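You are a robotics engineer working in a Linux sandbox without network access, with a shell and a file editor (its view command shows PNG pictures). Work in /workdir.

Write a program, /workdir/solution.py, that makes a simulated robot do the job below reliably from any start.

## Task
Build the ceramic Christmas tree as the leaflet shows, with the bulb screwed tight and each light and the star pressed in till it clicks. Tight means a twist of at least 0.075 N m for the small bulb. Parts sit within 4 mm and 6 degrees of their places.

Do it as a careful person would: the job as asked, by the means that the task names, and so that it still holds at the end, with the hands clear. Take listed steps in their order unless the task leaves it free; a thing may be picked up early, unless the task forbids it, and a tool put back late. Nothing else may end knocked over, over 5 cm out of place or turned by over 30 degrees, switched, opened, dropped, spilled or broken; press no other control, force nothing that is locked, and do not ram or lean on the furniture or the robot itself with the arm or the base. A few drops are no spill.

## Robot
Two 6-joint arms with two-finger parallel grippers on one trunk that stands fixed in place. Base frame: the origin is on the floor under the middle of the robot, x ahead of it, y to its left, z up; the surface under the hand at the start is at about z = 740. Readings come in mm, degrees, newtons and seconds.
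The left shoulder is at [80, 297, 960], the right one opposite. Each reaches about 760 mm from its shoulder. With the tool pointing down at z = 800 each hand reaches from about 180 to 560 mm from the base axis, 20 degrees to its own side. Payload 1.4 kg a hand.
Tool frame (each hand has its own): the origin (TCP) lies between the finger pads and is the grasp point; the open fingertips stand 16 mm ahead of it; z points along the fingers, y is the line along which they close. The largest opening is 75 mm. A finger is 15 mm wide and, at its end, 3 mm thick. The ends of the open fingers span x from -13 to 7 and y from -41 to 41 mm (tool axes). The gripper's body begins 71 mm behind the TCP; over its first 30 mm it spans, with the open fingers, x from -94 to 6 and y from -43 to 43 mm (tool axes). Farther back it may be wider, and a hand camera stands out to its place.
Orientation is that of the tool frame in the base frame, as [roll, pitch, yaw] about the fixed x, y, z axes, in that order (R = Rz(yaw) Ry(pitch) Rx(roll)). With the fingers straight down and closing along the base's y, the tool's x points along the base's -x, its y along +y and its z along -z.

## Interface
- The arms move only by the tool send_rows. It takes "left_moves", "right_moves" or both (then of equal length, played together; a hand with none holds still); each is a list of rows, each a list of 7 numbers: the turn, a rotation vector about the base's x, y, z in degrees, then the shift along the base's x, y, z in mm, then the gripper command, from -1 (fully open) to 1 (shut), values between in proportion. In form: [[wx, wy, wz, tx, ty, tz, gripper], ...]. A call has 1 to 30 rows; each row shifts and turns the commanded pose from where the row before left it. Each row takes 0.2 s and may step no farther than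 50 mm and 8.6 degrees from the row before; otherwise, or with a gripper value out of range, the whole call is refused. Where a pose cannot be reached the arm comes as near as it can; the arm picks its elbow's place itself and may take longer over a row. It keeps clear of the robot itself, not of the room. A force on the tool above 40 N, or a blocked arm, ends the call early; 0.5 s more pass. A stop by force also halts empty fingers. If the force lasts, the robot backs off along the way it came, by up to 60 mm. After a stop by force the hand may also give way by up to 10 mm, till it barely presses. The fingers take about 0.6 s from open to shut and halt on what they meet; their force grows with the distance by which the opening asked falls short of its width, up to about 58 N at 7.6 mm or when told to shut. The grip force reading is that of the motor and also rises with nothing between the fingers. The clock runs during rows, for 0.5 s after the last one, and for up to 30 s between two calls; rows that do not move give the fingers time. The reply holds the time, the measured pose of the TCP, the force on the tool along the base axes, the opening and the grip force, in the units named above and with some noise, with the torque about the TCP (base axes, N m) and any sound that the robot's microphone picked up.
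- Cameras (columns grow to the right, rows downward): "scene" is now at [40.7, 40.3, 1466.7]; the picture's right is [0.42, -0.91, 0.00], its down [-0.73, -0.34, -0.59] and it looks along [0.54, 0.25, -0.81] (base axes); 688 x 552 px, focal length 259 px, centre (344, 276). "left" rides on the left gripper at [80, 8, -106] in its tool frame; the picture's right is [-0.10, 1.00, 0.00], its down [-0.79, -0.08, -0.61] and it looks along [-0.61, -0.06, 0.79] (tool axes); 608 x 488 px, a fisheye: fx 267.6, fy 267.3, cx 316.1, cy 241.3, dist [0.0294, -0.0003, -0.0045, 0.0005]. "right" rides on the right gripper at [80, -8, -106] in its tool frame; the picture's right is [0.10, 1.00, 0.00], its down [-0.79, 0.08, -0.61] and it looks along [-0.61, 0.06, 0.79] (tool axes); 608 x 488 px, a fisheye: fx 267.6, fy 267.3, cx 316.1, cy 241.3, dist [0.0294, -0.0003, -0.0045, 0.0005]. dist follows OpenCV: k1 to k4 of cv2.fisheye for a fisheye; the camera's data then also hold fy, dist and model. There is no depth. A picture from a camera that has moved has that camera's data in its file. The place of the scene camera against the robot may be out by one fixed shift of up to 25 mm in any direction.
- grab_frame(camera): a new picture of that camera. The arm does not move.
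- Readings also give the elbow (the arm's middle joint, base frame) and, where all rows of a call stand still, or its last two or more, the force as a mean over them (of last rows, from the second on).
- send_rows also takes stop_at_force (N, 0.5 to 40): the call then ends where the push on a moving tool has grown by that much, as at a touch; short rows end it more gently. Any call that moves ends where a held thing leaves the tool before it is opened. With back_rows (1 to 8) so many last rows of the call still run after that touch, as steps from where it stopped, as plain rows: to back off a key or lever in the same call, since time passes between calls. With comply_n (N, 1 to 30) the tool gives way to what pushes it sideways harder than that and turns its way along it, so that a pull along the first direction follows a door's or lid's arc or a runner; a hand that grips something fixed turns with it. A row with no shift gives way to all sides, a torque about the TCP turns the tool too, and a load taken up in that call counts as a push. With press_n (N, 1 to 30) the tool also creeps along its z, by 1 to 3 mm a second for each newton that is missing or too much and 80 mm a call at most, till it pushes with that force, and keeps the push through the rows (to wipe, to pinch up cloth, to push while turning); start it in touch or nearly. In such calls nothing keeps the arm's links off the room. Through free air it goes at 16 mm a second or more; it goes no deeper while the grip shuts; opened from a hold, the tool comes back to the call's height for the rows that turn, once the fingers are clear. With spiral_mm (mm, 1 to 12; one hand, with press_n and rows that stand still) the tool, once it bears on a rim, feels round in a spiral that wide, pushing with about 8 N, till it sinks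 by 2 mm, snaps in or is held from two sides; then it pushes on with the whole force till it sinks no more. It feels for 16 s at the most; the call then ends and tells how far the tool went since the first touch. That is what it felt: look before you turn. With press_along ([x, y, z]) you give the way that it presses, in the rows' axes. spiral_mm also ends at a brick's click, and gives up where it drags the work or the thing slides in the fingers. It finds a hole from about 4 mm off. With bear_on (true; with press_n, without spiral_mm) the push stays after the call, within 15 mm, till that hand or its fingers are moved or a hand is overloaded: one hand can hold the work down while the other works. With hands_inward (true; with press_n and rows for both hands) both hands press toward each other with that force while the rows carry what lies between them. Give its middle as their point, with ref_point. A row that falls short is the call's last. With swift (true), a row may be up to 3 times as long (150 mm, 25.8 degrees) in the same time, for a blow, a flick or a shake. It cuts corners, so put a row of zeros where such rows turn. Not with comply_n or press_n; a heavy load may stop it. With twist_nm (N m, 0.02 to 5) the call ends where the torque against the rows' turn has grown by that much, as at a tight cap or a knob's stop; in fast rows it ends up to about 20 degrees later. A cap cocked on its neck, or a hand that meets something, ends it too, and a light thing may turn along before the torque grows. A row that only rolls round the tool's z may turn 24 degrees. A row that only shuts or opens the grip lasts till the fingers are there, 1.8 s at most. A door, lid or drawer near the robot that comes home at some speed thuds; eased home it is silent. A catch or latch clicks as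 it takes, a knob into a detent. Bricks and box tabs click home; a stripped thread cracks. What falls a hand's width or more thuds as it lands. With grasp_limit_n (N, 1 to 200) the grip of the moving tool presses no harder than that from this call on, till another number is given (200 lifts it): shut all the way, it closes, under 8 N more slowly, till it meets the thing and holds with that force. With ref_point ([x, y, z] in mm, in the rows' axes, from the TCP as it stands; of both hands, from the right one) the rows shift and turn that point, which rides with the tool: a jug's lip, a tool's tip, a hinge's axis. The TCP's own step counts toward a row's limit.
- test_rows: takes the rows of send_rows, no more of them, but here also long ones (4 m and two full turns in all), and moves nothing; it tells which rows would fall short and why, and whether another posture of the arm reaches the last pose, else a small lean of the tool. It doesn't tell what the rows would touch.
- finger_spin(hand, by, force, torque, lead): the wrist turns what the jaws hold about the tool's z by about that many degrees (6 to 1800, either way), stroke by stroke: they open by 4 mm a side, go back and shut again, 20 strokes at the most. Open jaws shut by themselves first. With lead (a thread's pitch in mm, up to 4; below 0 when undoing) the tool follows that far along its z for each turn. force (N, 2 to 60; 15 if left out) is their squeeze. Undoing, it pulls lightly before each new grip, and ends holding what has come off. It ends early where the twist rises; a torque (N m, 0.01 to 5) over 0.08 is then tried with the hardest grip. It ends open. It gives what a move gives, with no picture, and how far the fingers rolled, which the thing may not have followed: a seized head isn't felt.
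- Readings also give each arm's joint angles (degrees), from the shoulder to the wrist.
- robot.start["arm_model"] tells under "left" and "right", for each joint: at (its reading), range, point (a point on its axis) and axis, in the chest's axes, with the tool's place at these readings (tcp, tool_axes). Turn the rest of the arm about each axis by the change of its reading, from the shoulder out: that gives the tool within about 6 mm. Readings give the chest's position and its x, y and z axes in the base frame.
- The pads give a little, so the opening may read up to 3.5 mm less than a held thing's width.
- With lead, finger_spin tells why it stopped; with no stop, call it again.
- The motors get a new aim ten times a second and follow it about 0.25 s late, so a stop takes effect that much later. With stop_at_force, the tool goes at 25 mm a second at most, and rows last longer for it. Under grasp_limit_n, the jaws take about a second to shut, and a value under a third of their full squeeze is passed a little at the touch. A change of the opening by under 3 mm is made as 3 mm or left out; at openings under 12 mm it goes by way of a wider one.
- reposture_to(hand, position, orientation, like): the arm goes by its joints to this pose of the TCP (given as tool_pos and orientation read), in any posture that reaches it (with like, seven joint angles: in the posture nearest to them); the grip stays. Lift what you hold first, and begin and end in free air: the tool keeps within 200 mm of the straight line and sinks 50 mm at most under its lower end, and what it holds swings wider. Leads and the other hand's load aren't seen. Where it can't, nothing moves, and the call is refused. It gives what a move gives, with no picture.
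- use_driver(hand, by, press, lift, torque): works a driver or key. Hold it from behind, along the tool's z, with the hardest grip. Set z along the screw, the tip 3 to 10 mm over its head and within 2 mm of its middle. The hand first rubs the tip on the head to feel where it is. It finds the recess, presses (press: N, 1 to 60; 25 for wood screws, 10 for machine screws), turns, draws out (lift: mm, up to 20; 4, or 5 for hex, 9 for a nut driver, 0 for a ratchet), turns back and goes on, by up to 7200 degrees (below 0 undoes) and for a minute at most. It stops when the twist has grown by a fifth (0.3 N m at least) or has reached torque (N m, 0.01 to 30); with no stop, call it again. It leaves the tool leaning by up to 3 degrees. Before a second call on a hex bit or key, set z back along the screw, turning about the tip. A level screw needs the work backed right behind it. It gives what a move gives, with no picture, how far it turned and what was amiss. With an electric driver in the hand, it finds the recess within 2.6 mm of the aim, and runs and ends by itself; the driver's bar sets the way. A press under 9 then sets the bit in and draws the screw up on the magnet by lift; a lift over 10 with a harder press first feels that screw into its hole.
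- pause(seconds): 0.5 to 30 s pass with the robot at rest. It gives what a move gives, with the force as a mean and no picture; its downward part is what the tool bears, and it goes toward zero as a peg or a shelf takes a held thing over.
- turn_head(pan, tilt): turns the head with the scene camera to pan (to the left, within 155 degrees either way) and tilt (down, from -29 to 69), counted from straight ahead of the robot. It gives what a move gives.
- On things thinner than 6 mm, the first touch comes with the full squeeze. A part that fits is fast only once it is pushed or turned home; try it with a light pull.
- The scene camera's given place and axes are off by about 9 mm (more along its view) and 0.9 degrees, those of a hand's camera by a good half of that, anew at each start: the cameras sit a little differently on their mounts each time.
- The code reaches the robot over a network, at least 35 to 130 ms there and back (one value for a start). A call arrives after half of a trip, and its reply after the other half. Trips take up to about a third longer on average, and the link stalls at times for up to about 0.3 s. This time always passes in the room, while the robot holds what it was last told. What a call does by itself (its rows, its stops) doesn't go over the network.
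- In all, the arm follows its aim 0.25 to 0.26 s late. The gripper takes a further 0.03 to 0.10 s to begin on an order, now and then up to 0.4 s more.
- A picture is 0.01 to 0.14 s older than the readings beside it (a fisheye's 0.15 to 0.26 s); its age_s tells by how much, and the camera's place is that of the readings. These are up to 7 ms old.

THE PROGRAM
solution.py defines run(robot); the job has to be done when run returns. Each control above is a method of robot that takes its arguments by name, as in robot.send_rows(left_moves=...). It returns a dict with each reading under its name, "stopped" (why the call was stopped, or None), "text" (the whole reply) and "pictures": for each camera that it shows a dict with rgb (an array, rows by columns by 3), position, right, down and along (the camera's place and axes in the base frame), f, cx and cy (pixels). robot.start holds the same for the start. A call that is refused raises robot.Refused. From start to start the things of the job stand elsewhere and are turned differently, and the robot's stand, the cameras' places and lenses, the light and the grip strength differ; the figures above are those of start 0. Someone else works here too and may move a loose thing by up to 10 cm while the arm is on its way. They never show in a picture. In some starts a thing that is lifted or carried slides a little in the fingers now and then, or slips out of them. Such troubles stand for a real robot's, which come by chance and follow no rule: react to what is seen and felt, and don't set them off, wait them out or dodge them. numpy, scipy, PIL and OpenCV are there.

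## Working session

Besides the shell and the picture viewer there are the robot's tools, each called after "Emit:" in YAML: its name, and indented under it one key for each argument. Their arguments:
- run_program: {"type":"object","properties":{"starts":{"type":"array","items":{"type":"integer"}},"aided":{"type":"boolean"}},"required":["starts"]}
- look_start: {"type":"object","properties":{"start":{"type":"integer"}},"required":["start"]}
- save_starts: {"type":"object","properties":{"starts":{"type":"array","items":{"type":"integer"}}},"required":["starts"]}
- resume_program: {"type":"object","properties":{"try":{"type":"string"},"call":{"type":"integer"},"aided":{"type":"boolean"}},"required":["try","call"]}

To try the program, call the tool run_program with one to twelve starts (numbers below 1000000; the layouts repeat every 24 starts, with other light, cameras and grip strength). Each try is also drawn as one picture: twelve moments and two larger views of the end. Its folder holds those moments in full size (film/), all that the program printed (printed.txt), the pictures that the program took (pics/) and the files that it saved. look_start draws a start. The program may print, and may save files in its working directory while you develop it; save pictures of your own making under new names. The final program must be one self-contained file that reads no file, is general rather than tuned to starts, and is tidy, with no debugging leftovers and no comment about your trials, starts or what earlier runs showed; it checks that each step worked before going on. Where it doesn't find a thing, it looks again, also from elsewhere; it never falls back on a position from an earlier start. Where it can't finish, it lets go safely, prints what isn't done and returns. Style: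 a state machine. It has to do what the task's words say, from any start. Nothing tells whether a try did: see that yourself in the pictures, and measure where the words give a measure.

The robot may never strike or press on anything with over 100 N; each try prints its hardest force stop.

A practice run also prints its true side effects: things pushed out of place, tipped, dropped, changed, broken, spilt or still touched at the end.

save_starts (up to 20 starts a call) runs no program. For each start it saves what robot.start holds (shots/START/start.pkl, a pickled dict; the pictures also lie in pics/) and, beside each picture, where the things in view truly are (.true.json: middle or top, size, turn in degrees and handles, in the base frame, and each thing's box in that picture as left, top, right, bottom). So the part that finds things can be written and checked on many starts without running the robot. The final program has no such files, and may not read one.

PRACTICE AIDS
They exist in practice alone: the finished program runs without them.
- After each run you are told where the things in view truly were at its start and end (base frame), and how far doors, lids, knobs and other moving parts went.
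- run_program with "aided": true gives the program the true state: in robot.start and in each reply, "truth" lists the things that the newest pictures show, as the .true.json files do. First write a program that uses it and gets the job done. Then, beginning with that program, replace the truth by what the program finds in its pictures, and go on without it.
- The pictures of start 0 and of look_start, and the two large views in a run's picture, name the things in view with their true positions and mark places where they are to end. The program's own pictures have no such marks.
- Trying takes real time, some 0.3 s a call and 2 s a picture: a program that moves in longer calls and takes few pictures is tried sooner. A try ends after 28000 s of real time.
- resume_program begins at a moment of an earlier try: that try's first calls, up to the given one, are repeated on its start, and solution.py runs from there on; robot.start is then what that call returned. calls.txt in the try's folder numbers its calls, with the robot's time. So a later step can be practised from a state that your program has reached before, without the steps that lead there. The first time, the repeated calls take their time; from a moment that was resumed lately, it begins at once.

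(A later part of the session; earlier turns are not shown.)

```bash
cd /workdir/dev; cat src/30_rig.py src/40_calibrate.py
```

```text
# ---------------------------------------------------------------- motion

class Trouble(Exception):
    """A step went wrong in a way that a new attempt may mend."""


class Moved(Trouble):
    """A thing was seen to lie otherwise than was planned for."""


Push = collections.namedtuple("Push", "start lag point by")


class Rig:
    """Both arms and their cameras, driven in true coordinates and clear of what the scene holds."""

    def __init__(self, robot, scene):
        self.robot, self.scene, self.clicked = robot, scene, False
        self.left, self.right = Arm("left", robot.start), Arm("right", robot.start)
        self.arms = (self.left, self.right)

    def other(self, arm):
        return self.right if arm is self.left else self.left

    def call(self, control, **arguments):
        """Use one of the robot's controls and take in the reply."""
        try:
            reply = getattr(self.robot, control)(**arguments)
        except self.robot.Refused as refusal:
            raise Trouble(f"{control} was refused: {refusal}")
        if "left_tool_pos" in reply:
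            for arm in self.arms:
                arm.read(reply)
        self.clicked |= any("heard" in line and ("snap" in line or "click" in line)
                            for line in reply["text"].splitlines())
        return reply

    def look(self, arm):
        return View(self.call("grab_frame", camera=arm.name)["pictures"][arm.name], arm)

    def send(self, arm, aims, still, **options):
        """Lead the arm's aim through joint angles, one row each. Returns why it was stopped, or None."""
        poses = [arm.forward(q) for q in [arm.aim, *aims]]
        rows = [[*map(float, turn_of(b[1] @ a[1].T)), *map(float, b[0] - a[0]), arm.grip]
                for a, b in zip(poses, poses[1:] + poses[-1:] * still)]
        for first in range(0, len(rows), 30):
            reply = self.call("send_rows", **{arm.name + "_moves": rows[first:first + 30]}, **options)
            if reply["stopped"] or "out of reach" in reply["text"]:
                arm.aim, arm.push = arm.q.copy(), None
                return reply["stopped"] or "out of reach"
        arm.aim = np.array([arm.aim, *aims][-1])
        return None

    def play(self, arm, aims, still=2, **options):
        """The same, but an arm that has met something goes back the way it came, and any stop is trouble."""
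        way = [arm.aim, *aims]
        fault = self.send(arm, aims, still, **options)
        if fault:
            passed = way[:np.argmin([np.linalg.norm(q - arm.q) for q in way])][::-1]
            if passed and "left the tool" not in fault:
                self.send(arm, self.steps(arm, arm.q, passed[0], 15.0) + passed[1:], 2)
            raise Trouble(f"the {arm.name} arm was stopped: {fault}")

    @staticmethod
    def steps(arm, a, b, speed, ease=1.0):
        """Joint angles from a to b, in steps of at most speed mm that shrink toward the end with an ease over 1."""
        count = 1
        while True:
            path = [b + (a - b) * (1 - k / count) ** ease for k in range(count + 1)]
            poses = [arm.forward(q) for q in path]
            worst = max(max(np.linalg.norm(u[0] - v[0]) / speed,
                            np.linalg.norm(turn_of(u[1] @ v[1].T)) / min(8.0, speed / 3))
                        for u, v in zip(poses, poses[1:]))
            if worst <= 1:
                return path[1:]
            count = max(count + 1, int(count * worst))

    def lead(self, arm, angles, sides, speed, still=2, ease=1.0):
        """Bring the motors through the given angles, aiming past each by its lag to that side and for the load."""
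        aims = [arm.aim]
        for k, (q, side) in enumerate(zip(angles, sides)):
            goal = q + np.where(side > 0, arm.lag[1], arm.lag[-1]) * np.abs(side)
            goal += arm.torques(q, arm.weight * UP) / STIFFNESS
            aims += self.steps(arm, aims[-1], goal, speed, ease if k == len(angles) - 1 else 1.0)
        self.play(arm, aims[1:], still)

    def follow(self, arm, angles, speed, still=2, ease=1.0):
        sides = [np.clip((b - a) / DEAD_BAND, -1, 1) for a, b in zip([arm.q, *angles], angles)]
        self.lead(arm, angles, sides, speed, still, ease)

    @staticmethod
    def track(arm, poses, q):
        """Motor angles along true poses that follow each other closely."""
        angles = []
        for position, rotation in poses:
            q = arm.solve(position, rotation, q)
            if q is None:
                raise Trouble(f"a pose lies out of the {arm.name} arm's reach")
            angles.append(q)
        return angles

    def shift(self, arm, by, speed=12.0):
        """Move the tool along a straight line, which at the end of its reach bends toward the arm's foot."""
        position, rotation = arm.pose()
        ways = [by + back * unit(np.r_[(arm.foot - position)[:2], 0]) for back in (0, 8, 20, 40)]
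        by = next((way for way in ways if arm.solve(position + way, rotation, arm.q) is not None), by)
        shares = np.linspace(0, 1, 2 + int(np.linalg.norm(by) / 15))[1:]
        self.follow(arm, self.track(arm, [(position + k * by, rotation) for k in shares], arm.q), speed, 1)

    def descend(self, arm, position, rotation, drop, speed=8.0, free=True):
        """Come straight down on a pose. Each joint arrives from the same side every time, which makes it exact.

        Where the tool ends in free air, what it falls short by is learnt as the joints' lag.
        """
        heights = np.linspace(drop, 0, 2 + int(drop / 15))
        angles = self.track(arm, [(position + h * UP, rotation) for h in heights], arm.q)
        side = np.where(angles[-1] - angles[-2] < -0.5 * DEAD_BAND, -1, 1)
        angles = [q - 1.5 * side * DEAD_BAND * h / drop for q, h in zip(angles, heights)]
        self.lead(arm, angles[:1] + angles, [-side] + [side] * len(heights), speed)
        if free:
            for way, lag in arm.lag.items():
                lag += np.where(side == way, 0.4 * np.clip(angles[-1] - arm.q, -1, 1), 0)

    def drive(self, arm, point, stages, speed=10.0):
        """Go through stages of a shift from where the push began and a downward force on a point of the tool.

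        The aim runs ahead by what motors and links give under that force, so the tool keeps its line and its lean.
        """
        if arm.push is None:
            arm.push = Push(arm.q.copy(), arm.aim - arm.q, point, np.zeros(3))
        position, rotation = arm.pose(arm.push.start)
        aims = [arm.aim]
        for by, force in stages:
            begin, q = self.track(arm, [(position, rotation), (position + by, rotation)], arm.push.start)
            goal = arm.push.start + arm.push.lag + q - begin
            goal += arm.torques(q, -force * UP, point) * (1 / STIFFNESS + YIELD)
            aims += self.steps(arm, aims[-1], goal, speed if force > 5 or not force else 4.0)
        arm.push = arm.push._replace(by=np.array(by))
        self.play(arm, aims[1:], 1)

    def press(self, arm, force, point=PAD):
        """Bear down on a point of the tool just where it has come to stand."""
        arm.push = Push(arm.q - YIELD * (arm.aim - arm.q) * STIFFNESS, 0.0, point, np.zeros(3))
        self.drive(arm, point, [(np.zeros(3), force)])

    def ease(self, arm):
        """Take a push off."""
        if arm.push:
            self.drive(arm, arm.push.point, [(arm.push.by, 0)], 15.0)
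        arm.push = None

    def jaws(self, arm, gap, force=200.0):
        """Open or shut the fingers to a gap, pressing no harder than force. Returns the gap reached."""
        arm.grip = float(np.clip(1 - gap / 37.5, -1, 1))
        self.play(arm, [], 4, grasp_limit_n=force)
        return arm.gap

    def route(self, arm, goal, obstacles):
        """Joint angles by way of which the arm comes clear to a goal, or None."""
        nodes = [arm.q, goal]
        for q in nodes[:2]:
            position, rotation = arm.pose(q)
            inward = unit(np.r_[(arm.foot - position)[:2], 0])
            nodes += [arm.solve(position + up * UP + back * inward, rotation, q)
                      for up, back in ((50, 0), (40, 60), (130, 20), (110, 130), (230, 90))]
            nodes.append(np.r_[q[0], self.rest(arm)[1:]])
        nodes = [q for q in nodes if q is not None]
        bodies = [arm.body(q) for q in nodes]
        rooms = [obstacles.room(body) for body in bodies[:2]]

        def length(a, b):
            return np.linalg.norm((a - b)[:, :3], axis=1).max()

        def clear(i, j):
            for share in np.linspace(1, 0, 2 + int(length(bodies[i], bodies[j]) / 15), endpoint=False):
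                body = arm.body(nodes[i] + share * (nodes[j] - nodes[i]))
                needed = min(25, *[room - 3 + 0.1 * length(body, end) for room, end in zip(rooms, bodies)])
                if obstacles.room(body) < needed:
                    return False
            return True

        queue, reached = [(0.0, 0.0, [0])], set()
        while queue:
            _, cost, path = heapq.heappop(queue)
            if path[-1] in reached or (len(path) > 1 and not clear(*path[-2:])):
                continue
            if path[-1] == 1:
                return [nodes[k] for k in path[1:]]
            reached.add(path[-1])
            for k in set(range(len(nodes))) - reached:
                further = cost + 20 + length(bodies[path[-1]], bodies[k])
                heapq.heappush(queue, (further + length(bodies[k], bodies[1]), further, path + [k]))
        return None

    @staticmethod
    def rest(arm):
        """Motor angles at which the arm is out of the other's way."""
        yaw = 35 * arm.side
        return arm.solve(np.r_[arm.foot[:2], 1010] + 250 * heading(yaw), attitude(yaw, 15))

    def park(self, arm):
        self.go(arm, self.rest(arm), insist=False)

    def reset(self, arm):
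        self.park(arm)
        self.pin(arm)

    def pin(self, arm):
        """Give the arm its aim outright: a stop or a spin leaves it unknown where exactly the aim lies."""
        position, rotation = arm.forward(arm.aim)
        self.call("reposture_to", hand=arm.name, position=position.tolist(),
                  orientation=Rotation.from_matrix(rotation).as_euler("xyz", degrees=True).tolist(),
                  like=np.insert(arm.aim, 2, 0).tolist())

    def make_way(self, arm, angles):
        """Park the other arm if it stands where this one is to be."""
        other = self.other(arm)
        if min(between_arms(arm.body(q), other.body(other.q)) for q in angles) < 25:
            self.park(other)

    def go(self, arm, goal, insist=True):
        """Travel to the given motor angles. To insist is to park the other arm where that is needed."""
        other = self.other(arm)
        obstacles = self.scene.obstacles(arm.held, other.held if insist else None)
        if insist:
            self.make_way(arm, [goal])
        path = self.route(arm, goal, obstacles.plus(arm=other.body(other.q)))
        if path is None and insist:
            self.park(other)
            path = self.route(arm, goal, obstacles.plus(arm=other.body(other.q)))
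        if path is None:
            raise Trouble(f"the {arm.name} arm finds no clear way")
        self.follow(arm, path, 30.0 if arm.weight else 45.0, 5, ease=1.8)

    def hover(self, arm, pose, rise, insist=True):
        """Travel to a place straight above a pose."""
        self.go(arm, self.track(arm, [(pose[0] + rise * UP, pose[1])], arm.home)[0], insist)

    def vantages(self, arm, target, distances, yaws=either_way(25, 50, 80), pitches=(15, 30, 0, 45)):
        """Motor angles at which the camera has a free view of a target below the fingers."""
        obstacles = self.scene.obstacles(arm.held)
        screens = Obstacles(obstacles.things, [])
        for distance, yaw, pitch in itertools.product(distances, yaws, pitches):
            rotation = attitude(bearing(target - arm.foot) + yaw, pitch)
            camera = target - distance * unit(rotation @ [-0.22, 0, 1])
            q = arm.solve(camera - rotation @ arm.mount()[0], rotation, spare=7)
            if q is not None and obstacles.room(arm.body(q)) > 25:
                if screens.room(balls(((*camera, 0), (*(target + 70 * unit(camera - target)), 0), 15))) > 0:
                    yield q

    def view(self, arm, target, distances, **choice):
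        """A picture of a target, or None where no vantage is free."""
        for q in self.vantages(arm, np.asarray(target, float), distances, **choice):
            self.go(arm, q)
            return self.look(arm)
        return None


# ---------------------------------------------------------------- calibration

FINGERTIPS = np.array([[5.5, -39.0, 16.0], [5.5, 39.0, 16.0]])


def wooden(rgb):
    red, green, blue = np.moveaxis(rgb, -1, 0)
    return (red > 1.4 * blue) & (red < 3.6 * blue) & (red > 1.08 * green) & (red < 1.7 * green)


def rough_board(view):
    """Middle of the largest stretch of wood on the table, or None."""
    rgb, points = view.plan(np.array([500.0, -20.0, BOARD_TOP]), 340, 4)
    _, labels, stats, _ = cv2.connectedComponentsWithStats(wooden(rgb).astype(np.uint8))
    areas = stats[1:, cv2.CC_STAT_AREA] * 16
    return points[labels == 1 + areas.argmax()].mean(0) if areas.max(initial=0) > 12000 else None


def dark_holes(view, middle, reach):
    """Middles of the small dark holes in wood, level with the board's top."""
    rgb, points = view.plan(np.r_[middle[:2], BOARD_TOP], reach, 1.0)
    ring = np.array([cv2.filter2D(rgb, -1, disc(8.0, 1.0, 5.0, k)) for k in range(6)]) + 1
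    red = ring[..., 0]
    wood = wooden(ring).all(0) & (red.min(0) > 0.72 * red.max(0))
    score = 1 - cv2.filter2D(rgb[..., 0], -1, disc(2.8, 1.0)) / red.mean(0)
    return peaks(np.where(cv2.dilate(wood.astype(np.uint8), np.ones((3, 3))) > 0, score, 0), points, 0.22, 11)


def match_board(holes):
    """Which of the board's holes these are: their places, their numbers and the board. Or None."""
    best, flat = None, holes[:, :2] @ [1, 1j]
    grid = BOARD_HOLES[:, :2] @ [1, 1j]
    for a in flat:
        for b in flat:
            scale = (b - a) / (grid[2] - grid[0])
            if not 0.82 < abs(scale) < 1.2 or abs(np.angle(scale, deg=True)) > 60:
                continue
            for origin in grid[[0, 1, 6, 7, 11]]:
                local = (flat - a) / scale + origin
                for limit in (11, 7, 3):
                    distance = np.abs(local[:, None] - grid)
                    number, near = distance.argmin(1), distance.min(1) < limit
                    if near.sum() < 10:
                        break
                    terms = np.c_[flat.real, flat.imag, np.ones(len(flat))]
                    local = terms @ np.linalg.lstsq(terms[near], grid[number[near]], rcond=None)[0]
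                else:
                    if best is None or near.sum() > best[0].sum():
                        best = near, number
    if best is None:
        return None
    near, number = best
    seen, known = flat[near], grid[number[near]]
    angle = np.angle(np.sum((seen - seen.mean()) * np.conj(known - known.mean())))
    origin = seen.mean() - known.mean() * np.exp(1j * angle)
    return holes[near], number[near], np.array([origin.real, origin.imag, np.degrees(angle)])


def fingertips(views):
    """Pixels of the two open fingers' ends: what stays dark in all the views. Or None."""
    top, left = 160, 200
    bright = np.sort([view.rgb.max(2)[top:300, left:440] for view in views], 0)[-2]
    bright = cv2.resize(bright, None, fx=4, fy=4, interpolation=cv2.INTER_CUBIC)
    dark = bright < (np.percentile(bright, 5) + np.median(bright)) / 2
    _, labels, stats, _ = cv2.connectedComponentsWithStats(dark.astype(np.uint8))
    tips = []
    for label in 1 + np.argsort(-stats[1:, cv2.CC_STAT_AREA])[:2]:
        rows, columns = np.nonzero(labels[:stats[label, cv2.CC_STAT_TOP] + 8] == label)
        tips.append([(columns.mean() - 1.5) / 4 + left, (rows.mean() - 1.5) / 4 + top])
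    tips = np.array(sorted(tips))
    return tips if len(tips) == 2 and 115 < tips[1, 0] - tips[0, 0] < 175 else None


def viewpoints(arm, target, count):
    """Motor angles, as unlike each other as may be, from which the camera sees the target."""
    random, found = np.random.default_rng(0), []
    for _ in range(250):
        yaw = bearing(target - arm.foot) + random.uniform(-85, 85)
        rotation = attitude(yaw, random.uniform(-15, 50), random.uniform(-25, 25))
        camera = target - unit(rotation @ [-0.22, 0, 1]) * random.uniform(200, 300)
        position = camera - rotation @ arm.mount()[0]
        if min(position[2], camera[2]) > 885 and position[0] < 540:
            q = arm.solve(position, rotation, spare=3)
            if q is not None and q[3] > -50:
                found.append(q)
    chosen = found[:1]
    while len(chosen) < min(count, len(found)):
        chosen.append(max(found, key=lambda q: min(np.linalg.norm((q - c) * [2, 1, 1, 1, 1, 0.5]) for c in chosen)))
    return sorted(chosen, key=lambda q: q[0])


class Calibration:
    """Fits the arms, their cameras and the board to all the holes, lights and fingertips that pictures show."""

    def __init__(self, arms, views, middle):
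        self.arms, self.board, self.marks, self.sightings, self.tips = arms, None, np.zeros((0, 3)), [], []
        for view in views:
            match = match_board(dark_holes(view, middle[view.arm], 190))
            if match is not None:
                self.sightings.append((view, view.project(match[0]), match[1]))
                self.board = match[2]
        if any(sum(view.arm is arm for view, _, _ in self.sightings) < 3 for arm in arms):
            raise Trouble("the board's holes are not seen well enough")
        self.adjust(views)
        self.use_holes(views, 4)
        for arm in arms:
            own = [view for view in views if view.arm is arm]
            self.tips += [(own[0], pixels) for pixels in [fingertips(own)] if pixels is not None]
        if self.use_holes(views, 4) > 1.5 or len(self.sightings) < 0.6 * len(views):
            raise Trouble("the pictures of the board disagree")

    def use_holes(self, views, within, more=()):
        """Fit anew to the holes that lie near their expected places. Returns the mean error in pixels."""
        self.sightings = list(more)
        for view in views:
            holes = dark_holes(view, on_board(self.board, BOARD_MIDDLE), 135)
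            distance = cdist(holes, on_board(self.board, BOARD_HOLES))
            near = distance.min(1) < within
            if near.sum() > 4:
                self.sightings.append((view, view.project(holes[near]), distance.argmin(1)[near]))
        return self.adjust(views)

    def use_lights(self, views, groups):
        """Fit anew with the lights that several pictures show, which carries the fit over the whole table."""
        groups = [[light for light in group if light.part > 0.9 and abs(wrap(light.yaw - group[0].yaw)) < 30]
                  for group in groups if group[0].lying]
        groups = [group for group in groups if len(group) > 2]
        self.marks = np.array([group[0].middle for group in groups]).reshape(-1, 3)
        more = []
        for view in views:
            seen = {len(BOARD_HOLES) + k: light.middle
                    for k, group in enumerate(groups) for light in group if light.view is view}
            more += [(view, view.project(list(seen.values())), list(seen))] if seen else []
        self.use_holes(views, 13, more)

    def adjust(self, views):
        def residual(x):
            calibrations = dict(zip(self.arms, x[:34].reshape(2, 17)))
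            points = np.vstack([on_board(x[34:37], BOARD_HOLES), np.c_[x[37:].reshape(-1, 2), self.marks[:, 2]]])
            parts = [c / SPREAD for c in calibrations.values()]
            for view, pixels, numbers in self.sightings:
                view.place(calibrations[view.arm])
                parts.append((view.project(points[numbers]) - pixels).ravel())
            for view, pixels in self.tips:
                view.place(calibrations[view.arm])
                parts.append(2 * (view.project(view.tool_at + FINGERTIPS @ view.tool_axes.T) - pixels).ravel())
            return np.concatenate(parts)

        x = np.concatenate([*[arm.calibration for arm in self.arms], self.board, self.marks[:, :2].ravel()])
        step = np.r_[SPREAD / 100, SPREAD / 100, np.full(len(x) - 34, 0.05)]
        for tolerance in (100, 20, 5, 2, 1.5, 1.5):
            r = residual(x)
            jac = np.array([residual(x + e) - r for e in np.diag(step)]).T
            weight = np.r_[np.ones(34), 1 / (1 + (r[34:] / tolerance) ** 2)]
            x = x - step * np.linalg.solve((jac.T * weight) @ jac, (jac.T * weight) @ r)
        self.board = x[34:37]
        for arm, calibration in zip(self.arms, x[:34].reshape(2, 17)):
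            arm.calibration = calibration
        errors = residual(x)[34:]
        for view in views:
            view.place()
        return np.abs(errors).mean()
```

```bash
cd /workdir/dev; cat src/50_find.py
```

```text
# ---------------------------------------------------------------- finding things

LEAST_TINT = {"red": 0.19, "yellow": 0.2, "blue": 0.24, "gold": 0.25, "green": 0.1}


def coloured(rgb, colour):
    """Which pixels are of a colour."""
    red, green, blue = np.moveaxis(rgb, -1, 0)
    top = rgb.max(-1) + 15
    if colour == "cream":
        return (top > 110) & (red - blue < 0.2 * top) & ((red - blue > 0.045 * top) | (top > 255))
    if colour == "gold":
        return (tint(rgb, "gold") > 0.15 * top) & (tint(rgb, "yellow") > 0.07 * top) & (red > green)
    return (tint(rgb, colour) > LEAST_TINT[colour] * top) & ((red > green) | (colour != "yellow"))


def patches(view, colour):
    """The pixels of each patch of a colour."""
    mask = coloured(cv2.GaussianBlur(view.rgb, (0, 0), 0.8), colour).astype(np.uint8)
    mask = cv2.morphologyEx(mask, cv2.MORPH_CLOSE, np.ones((3, 3), np.uint8))
    count, labels, stats, _ = cv2.connectedComponentsWithStats(mask)
    return [np.argwhere(labels == k)[:, ::-1].astype(float) for k in range(1, count)
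            if 12 < stats[k, cv2.CC_STAT_AREA] < 6000]


def on_table(place):
    return 170 < place[0] < 830 and -440 < place[1] < 950


def refine(view, piece, reach, swing):
    """The piece moved along what it rests on, by up to reach, and turned by up to swing, onto its edges."""
    points, normals = outline(view, piece.shape, piece.foot, piece.axes)
    moves = [[reach, 0, 0], [0, reach, 0]] + [np.cross(np.radians(swing) * UP, points - piece.middle)] * (swing > 0)
    shares, score, part = fit_edges(view, piece.colour, points, normals, np.broadcast_arrays(points, *moves)[1:])
    spin = turn(UP * swing * shares[-1])
    middle = piece.middle + np.r_[reach * shares[:2], 0]
    fitted = copy.copy(piece)
    fitted.foot, fitted.axes = middle + spin @ (piece.foot - piece.middle), spin @ piece.axes
    fitted.view, fitted.score, fitted.part = view, score, part
    fitted.quality = part ** 4 / np.linalg.norm(middle - view.at)
    return fitted


def best_fit(view, guesses, reach, swing):
    """The best of the guesses, each laid onto the edges, or None if none has edges nearly all round."""
    fits = [refine(view, guess, reach, swing * (guess.lying or guess.kind == "star")) for guess in guesses]
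    best = max(fits, key=lambda fit: fit.score)
    return refine(view, best, 1.5, 5 * (best.lying or best.kind == "star")) if best.part > 0.6 else None


def covered(view, piece):
    """How many pixels the piece would cover."""
    return cv2.contourArea(cv2.convexHull(view.project(piece.foot + piece.shape[-1] @ piece.axes.T).astype(np.float32)))


def loose_patches(view, scene, colour, others=()):
    """The patches of a colour near by, but for those of the tree and of other things: pixels, level and places."""
    known = [tier.socket(k) + 10 * UP for tier in scene.tiers for k in tier.filled]
    known = view.project(np.array(known + [piece.middle for piece in [*scene.fitted, *others]]).reshape(-1, 3))
    for pixels in patches(view, colour):
        level = level_at(scene.board, view.on_level(pixels.mean(0), BOARD_TOP + 6))
        points = view.on_level(pixels, level + 6)
        middle = points.mean(0)
        if on_table(middle) and np.linalg.norm(middle - view.at) < 520 and not np.any(cdist(known, pixels) < 5):
            yield pixels, level, points


def lights_in(view, scene, colours=COLOURS):
    """The loose lights in a picture: lying on the table or the board, or standing in the board."""
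    holes, found = on_board(scene.board, BOARD_HOLES), []
    for colour in colours:
        for pixels, level, points in loose_patches(view, scene, colour, scene.loose("star")):
            middle, yaw = points.mean(0), bearing(np.linalg.eigh(np.cov(points[:, :2].T))[1][:, 1])
            guesses = [Piece.laid(colour, middle - 2 * heading(way), way, level) for way in (yaw, yaw + 180)]
            waist = view.on_level(pixels.mean(0), BOARD_TOP + 11)
            guesses += [Piece.stood(colour, hole) for hole in holes if apart(hole, waist) < 9]
            if 0.45 < len(pixels) / covered(view, guesses[0]) < 2.4:
                found.append(best_fit(view, guesses, 4, 20))
    return [light for light in found if light is not None and light.part > 0.7]


def bulbs_in(view, scene):
    """What may be the bulb in a picture: a brass cap with cream glass beside it."""
    found = []
    for pixels in patches(view, "gold"):
        level = level_at(scene.board, view.on_level(pixels.mean(0), BOARD_TOP + 12))
        points = view.on_level(pixels, level + 12)
        cap = points.mean(0)
        if not on_table(cap) or np.linalg.norm(cap - view.at) > 520 or not 3 < np.ptp(points, axis=0).max() < 24:
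            continue
        yaws = np.arange(0, 360, 10)
        lanes = [[cap + s * heading(yaw) + side * heading(yaw + 90) for s in range(14, 38, 4)
                  for side in (-19, -4, 0, 4, 19)] for yaw in yaws]
        cream = coloured(view.sample(np.array(lanes)).reshape(len(yaws), -1, 5, 3).mean(1), "cream")
        score = cream[:, 1:4].sum(1) - cream[:, [0, 4]].sum(1)
        if score.max() >= 2:
            yaw = bearing(sum(heading(yaw) for yaw in yaws[score == score.max()]))
            found.append(best_fit(view, [Piece.laid("bulb", cap + 20 * heading(yaw), yaw, level)], 6, 20))
    return [bulb for bulb in found if bulb is not None and bulb.part > 0.75]


def stars_in(view, scene):
    """What may be the star in a picture: standing in the board or, once the yellow lights are gone, lying."""
    hole, found = on_board(scene.board, STAR_HOLE), []
    if np.linalg.norm(hole - view.at) < 450:
        found.append(best_fit(view, [Piece.stood("star", hole, yaw) for yaw in range(0, 180, 30)], 4, 20))
    for pixels, level, points in loose_patches(view, scene, "yellow") if scene.tiers[-1].stacked else []:
        if 25 < np.ptp(points, axis=0).max() < 80:
            guesses = [Piece.laid("star", view.on_level(pixels.mean(0), level + height) + 4 * heading(yaw), yaw, level,
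                                  on_edge) for on_edge, height in ((False, 5), (True, 16)) for yaw in range(0, 360, 24)]
            found += [star for star in [best_fit(view, guesses, 4, 15)] if star and star.part > 0.8]
    return [star for star in found if star is not None]


def gather(sightings):
    """Sightings of the same piece as one group, the best of each first."""
    groups = []
    for piece in sorted(sightings, key=lambda piece: -piece.quality):
        for group in groups:
            if apart(piece.middle, group[0].middle) < (24 if piece.kind == group[0].kind else 10):
                group += [piece] * (piece.kind == group[0].kind)
                break
        else:
            groups.append([piece])
    return groups


def solid(views, colour, level):
    """Map of how deep each place on a level lies inside things of a colour, by all pictures, and those places."""
    votes, step = 0, 4
    for view in views:
        rgb, points = view.plan(np.array([500.0, 300.0, level]), 660, step)
        mask = cv2.morphologyEx(coloured(cv2.blur(rgb, (2, 2)), colour).astype(np.uint8), cv2.MORPH_CLOSE,
                                cv2.getStructuringElement(cv2.MORPH_ELLIPSE, (7, 7))) > 0
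        near = np.linalg.norm(points - view.at, axis=2) < 650
        votes = votes + near * np.where(mask, 1.0, -1.5 * (rgb.min(2) > 95))
    x, y = points[..., 0], points[..., 1]
    inside = (votes > 0) & (x > 230) & (x < 900) & (y > -350) & (y < 900)
    return step * cv2.distanceTransform(inside.astype(np.uint8), cv2.DIST_L2, 5), points


def discs(views, colour, level, leaflet=None):
    """Middles and radii of the round things of a colour that cross a level, largest first."""
    depth, points = solid(views, colour, level)
    if leaflet is not None:
        local = (points - leaflet[0]) @ turn([0, 0, leaflet[1]])
        depth[(local[..., 0] > -leaflet[2][0] - 10) & (np.abs(local[..., 1]) < leaflet[2][1] + 100)] = 0
    found = []
    while depth.max() > 20:
        radius = depth.max()
        peak = points[np.unravel_index(depth.argmax(), depth.shape)]
        distance = np.linalg.norm(points - peak, axis=2)
        found.append((points[(distance < 15) & (depth > radius - 4)].mean(0), radius))
        depth[distance < 1.3 * radius + 25] = 0
    return found


def find_leaflet(views):
    """The box that the leaflet stands in, from the straight front edge of the largest stretch of paper. Or None."""
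    depth, points = solid(views, "cream", TABLE)
    _, labels, stats, _ = cv2.connectedComponentsWithStats((depth > 12).astype(np.uint8))
    for label in 1 + np.argsort(-stats[1:, cv2.CC_STAT_AREA]):
        columns = np.nonzero((labels == label).any(0))[0]
        front = points[(labels == label).argmax(0)[columns], columns]
        lines = [(yaw, np.abs((front - point) @ heading(yaw)) < 5) for yaw in range(-24, 25) for point in front[::8]]
        yaw, near = max(lines, key=lambda line: line[1].sum())
        along = front[near] @ heading(yaw + 90)
        if near.sum() > 45 and front[near, 0].mean() > 480:
            middle = (front[near] @ heading(yaw)).mean() + 134, (along.min() + along.max()) / 2, 1030
            return turn([0, 0, yaw]) @ middle, yaw, np.array([150, np.ptp(along) / 2 + 20])
    return None


def open_sockets(view, middle, reach):
    """Middles of the empty white sockets whose mouths lie about level with middle."""
    step = 0.6
    rgb, points = view.plan(middle, reach, step)
    white = rgb.min(2)
    ring = np.array([cv2.filter2D(white, -1, disc(6.2, step, 4.2, k)) for k in range(6)])
    hole = cv2.filter2D(white, -1, disc(2.6, step))
    rough = (ring.min(0) - hole) / (ring.max(0) + 20)
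    fine = (cv2.filter2D(white, -1, disc(6.0, step, 3.4)) - hole) / (ring.max(0) + 20)
    likely = (rough > 0.1) & (ring.min(0) > 90) & (ring.min(0) > 0.7 * ring.max(0))
    likely = cv2.dilate(likely.astype(np.uint8), np.ones((3, 3), np.uint8))
    return peaks(np.where(likely > 0, fine, 0).astype(np.float32), points, 0.12, 9)


def fit_tier(view, tier, reach):
    """Place a tier by its sockets and the lights in them, within reach of where it was. Returns how many were seen."""
    level = tier.foot[2] + tier.mouth
    marks = list(open_sockets(view, tier.foot + tier.mouth * UP, tier.ring + reach + 10))
    if tier.filled:
        for pixels in patches(view, tier.colour):
            guess = Piece.stood(tier.colour, view.on_level(pixels.mean(0), level + 12) - 11 * UP)
            if abs(apart(guess.foot, tier.foot) - tier.ring) < reach + 5 and len(pixels) > 0.6 * covered(view, guess):
                light = refine(view, guess, 4, 0)
                marks += [np.r_[light.foot[:2], level]] * int(light.part > 0.7)
    marks, period, best = np.array(marks).reshape(-1, 3), 360 / tier.count, None
    for a, b in itertools.permutations(marks, 2):
        if 0.9 * tier.ring < apart(a, b) < 1.6 * tier.ring:
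            middle = (a + b) / 2 + cross(UP, b - a) / 2 / np.tan(np.radians(period / 2))
            yaw = tier.yaw + wrap(bearing(a - middle) - tier.yaw, period)
            radius = apart(a, middle)
            distance = cdist(marks, [middle + radius * heading(yaw + period * k) for k in range(tier.count)])
            near = distance.min(1) < 5
            merit = near.sum() - apart(middle, tier.foot) / 100 - abs(radius - tier.ring) / 10
            if abs(radius / tier.ring - 1) < 0.1 and apart(middle, tier.foot) < reach and (not best or merit > best[0]):
                best = merit, middle, yaw, view.project(marks[near]), distance.argmin(1)[near]
    if best is None:
        return 0
    _, middle, yaw, pixels, numbers = best

    def residual(x):
        mouths = tier.mouths()[numbers] @ turn([0, 0, x[3]]).T + x[:3]
        return np.r_[(view.project(mouths) - pixels).ravel() / 0.5, (x[2] - tier.level) / 2.5]

    x, _ = least_squares(residual, [*middle[:2], tier.foot[2], yaw], np.full(4, 0.05))
    tier.foot, tier.axes = x[:3], turn([0, 0, x[3]])
    return len(numbers)


def fit_base(view, base, reach):
    """Place the base by the inner rim of its collar. Returns whether that was seen."""
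    top = base.foot + base.height * UP
    points, normals = outline(view, WELL, top)
    shares, _, part = fit_edges(view, "dark", points, normals, [[reach, 0, 0], [0, reach, 0]])
    if part > 0.6:
        base.foot = base.foot + np.r_[reach * shares, 0]
    return part > 0.6


def pieces_in(view, scene, kind):
    if kind in COLOURS:
        return lights_in(view, scene, [kind])
    return bulbs_in(view, scene) if kind == "bulb" else stars_in(view, scene)


def find_again(view, scene, thing):
    """Place a thing anew by a close picture, also where it has been moved meanwhile. Returns whether it was seen."""
    if thing is scene.base:
        return fit_base(view, thing, 10) and fit_base(view, thing, 2)
    if isinstance(thing, Tier):
        return (fit_tier(view, thing, 20) or fit_tier(view, thing, 115)) and fit_tier(view, thing, 6) > 0
    if not thing.lying:
        foot, part = sight(view, thing.colour, thing.shape, thing.foot, 14, thing.axes)
        if part > 0.7:
            thing.foot = foot
            return True
    others = [piece for piece in scene.loose(thing.kind) if piece is not thing]
    seen = [piece for piece in pieces_in(view, scene, thing.kind) if apart(piece.middle, thing.middle) < 130
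            and all(apart(piece.middle, other.middle) > 20 for other in others)]
    if all(apart(piece.middle, thing.middle) > 12 for piece in seen):
        seen += [piece for piece in [best_fit(view, [thing], 8, 15)] if piece and piece.part > 0.8]
    if seen:
        nearest = min(seen, key=lambda piece: apart(piece.middle, thing.middle))
        thing.foot, thing.axes, thing.shape = nearest.foot, nearest.axes, nearest.shape
    return bool(seen)


def find_board(views, board):
    """The board as the picture with most of its holes shows it, near where it was."""
    middle = on_board(board, BOARD_MIDDLE)
    near = sorted(views, key=lambda view: np.linalg.norm(view.at - middle))[:4]
    matches = [match for match in [match_board(dark_holes(view, middle, 240)) for view in near] if match]
    return max(matches, key=lambda match: len(match[0]))[2] if matches else board


def nearest(views, thing):
    return sorted(views, key=lambda view: np.linalg.norm(view.at - thing.foot))[:4]


def find_base(views, base, leaflet):
    """Place the base, unless it is hidden."""
    before = base.foot
    for middle, radius in sorted(discs(views, "cream", 758, leaflet), key=lambda disc: abs(disc[1] - 68)):
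        base.foot = np.r_[middle[:2], TABLE]
        if 45 < radius < 85 and middle[1] < 650 and any(fit_base(view, base, 16) for view in nearest(views, base)):
            return
    base.foot = before


def find_tiers(views, scene):
    """Place the tiers that are still to be stacked: on the table, or on the tree if the next one has fallen there."""
    green, tree = discs(views, "green", 762, scene.leaflet), scene.base.foot
    for tier in [tier for tier in scene.tiers if not tier.stacked]:
        places = [np.r_[middle[:2], TABLE] for middle, radius in sorted(green, key=lambda d: abs(d[1] - 0.78 * tier.ring))
                  if abs(radius - 0.78 * tier.ring) < 14 and (tree is None or apart(middle, tree) > 110)]
        if tree is not None and tier is scene.next_tier:
            places.append(np.r_[tree[:2], tier.seat])
        for place in places:
            tier.foot, tier.level = place, place[2]
            if any(fit_tier(view, tier, 30) > 1 for view in nearest(views, tier)):
                break
        else:
            tier.foot = None


def find_pieces(views, scene):
    """List the loose pieces, with any light that stands in the tree without having been pressed in."""
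    scene.pieces, top = [], scene.top
    for kind in {"star", "bulb"} - {piece.kind for piece in scene.fitted}:
        groups = gather([piece for view in views for piece in pieces_in(view, scene, kind)])
        scene.pieces += [max(groups, key=len)[0]] if groups else []
    for group in gather([light for view in views for light in lights_in(view, scene)]):
        light = next((light for light in group if not light.lying and light.part > 0.9), group[0])
        free = all(apart(light.middle, tier.foot) > 0.8 * tier.ring for tier in scene.rounds()) and all(
            min(apart(light.foot, star.foot), apart(light.middle, star.foot)) > 20 for star in scene.loose("star"))
        if free and (len(group) > 1 or light.part > 0.85):
            scene.pieces.append(light)
    for socket in set(range(top.count)) - set(top.filled):
        light = Piece.stood(top.colour, top.socket(socket) + 3 * UP)
        seen = [fit for fit in [best_fit(view, [light], 6, 0) for view in nearest(views, light)] if fit]
        if sum(fit.part > 0.8 for fit in seen) > 1:
            scene.pieces.append(max(seen, key=lambda fit: fit.quality))


def take_stock(scene, views):
    """Fill the scene with what a set of pictures shows. The tree itself is looked at from close by, as work goes on."""
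    scene.board, scene.leaflet = find_board(views, scene.board), scene.leaflet or find_leaflet(views)
    if scene.top is scene.base:
        find_base(views, scene.base, scene.leaflet)
    find_tiers(views, scene)
    find_pieces(views, scene)
    if scene.extent is None:
        corners = on_board(scene.board, BOARD_MIDDLE + [(*(BOARD_HALF * [i, j]), 0) for i in (-1, 1) for j in (-1, 1)])
        seen = np.vstack([corners, *[thing.foot for thing in scene.rounds() + scene.pieces]])
        scene.extent = seen[:, :2].min(0), seen[:, :2].max(0)
```

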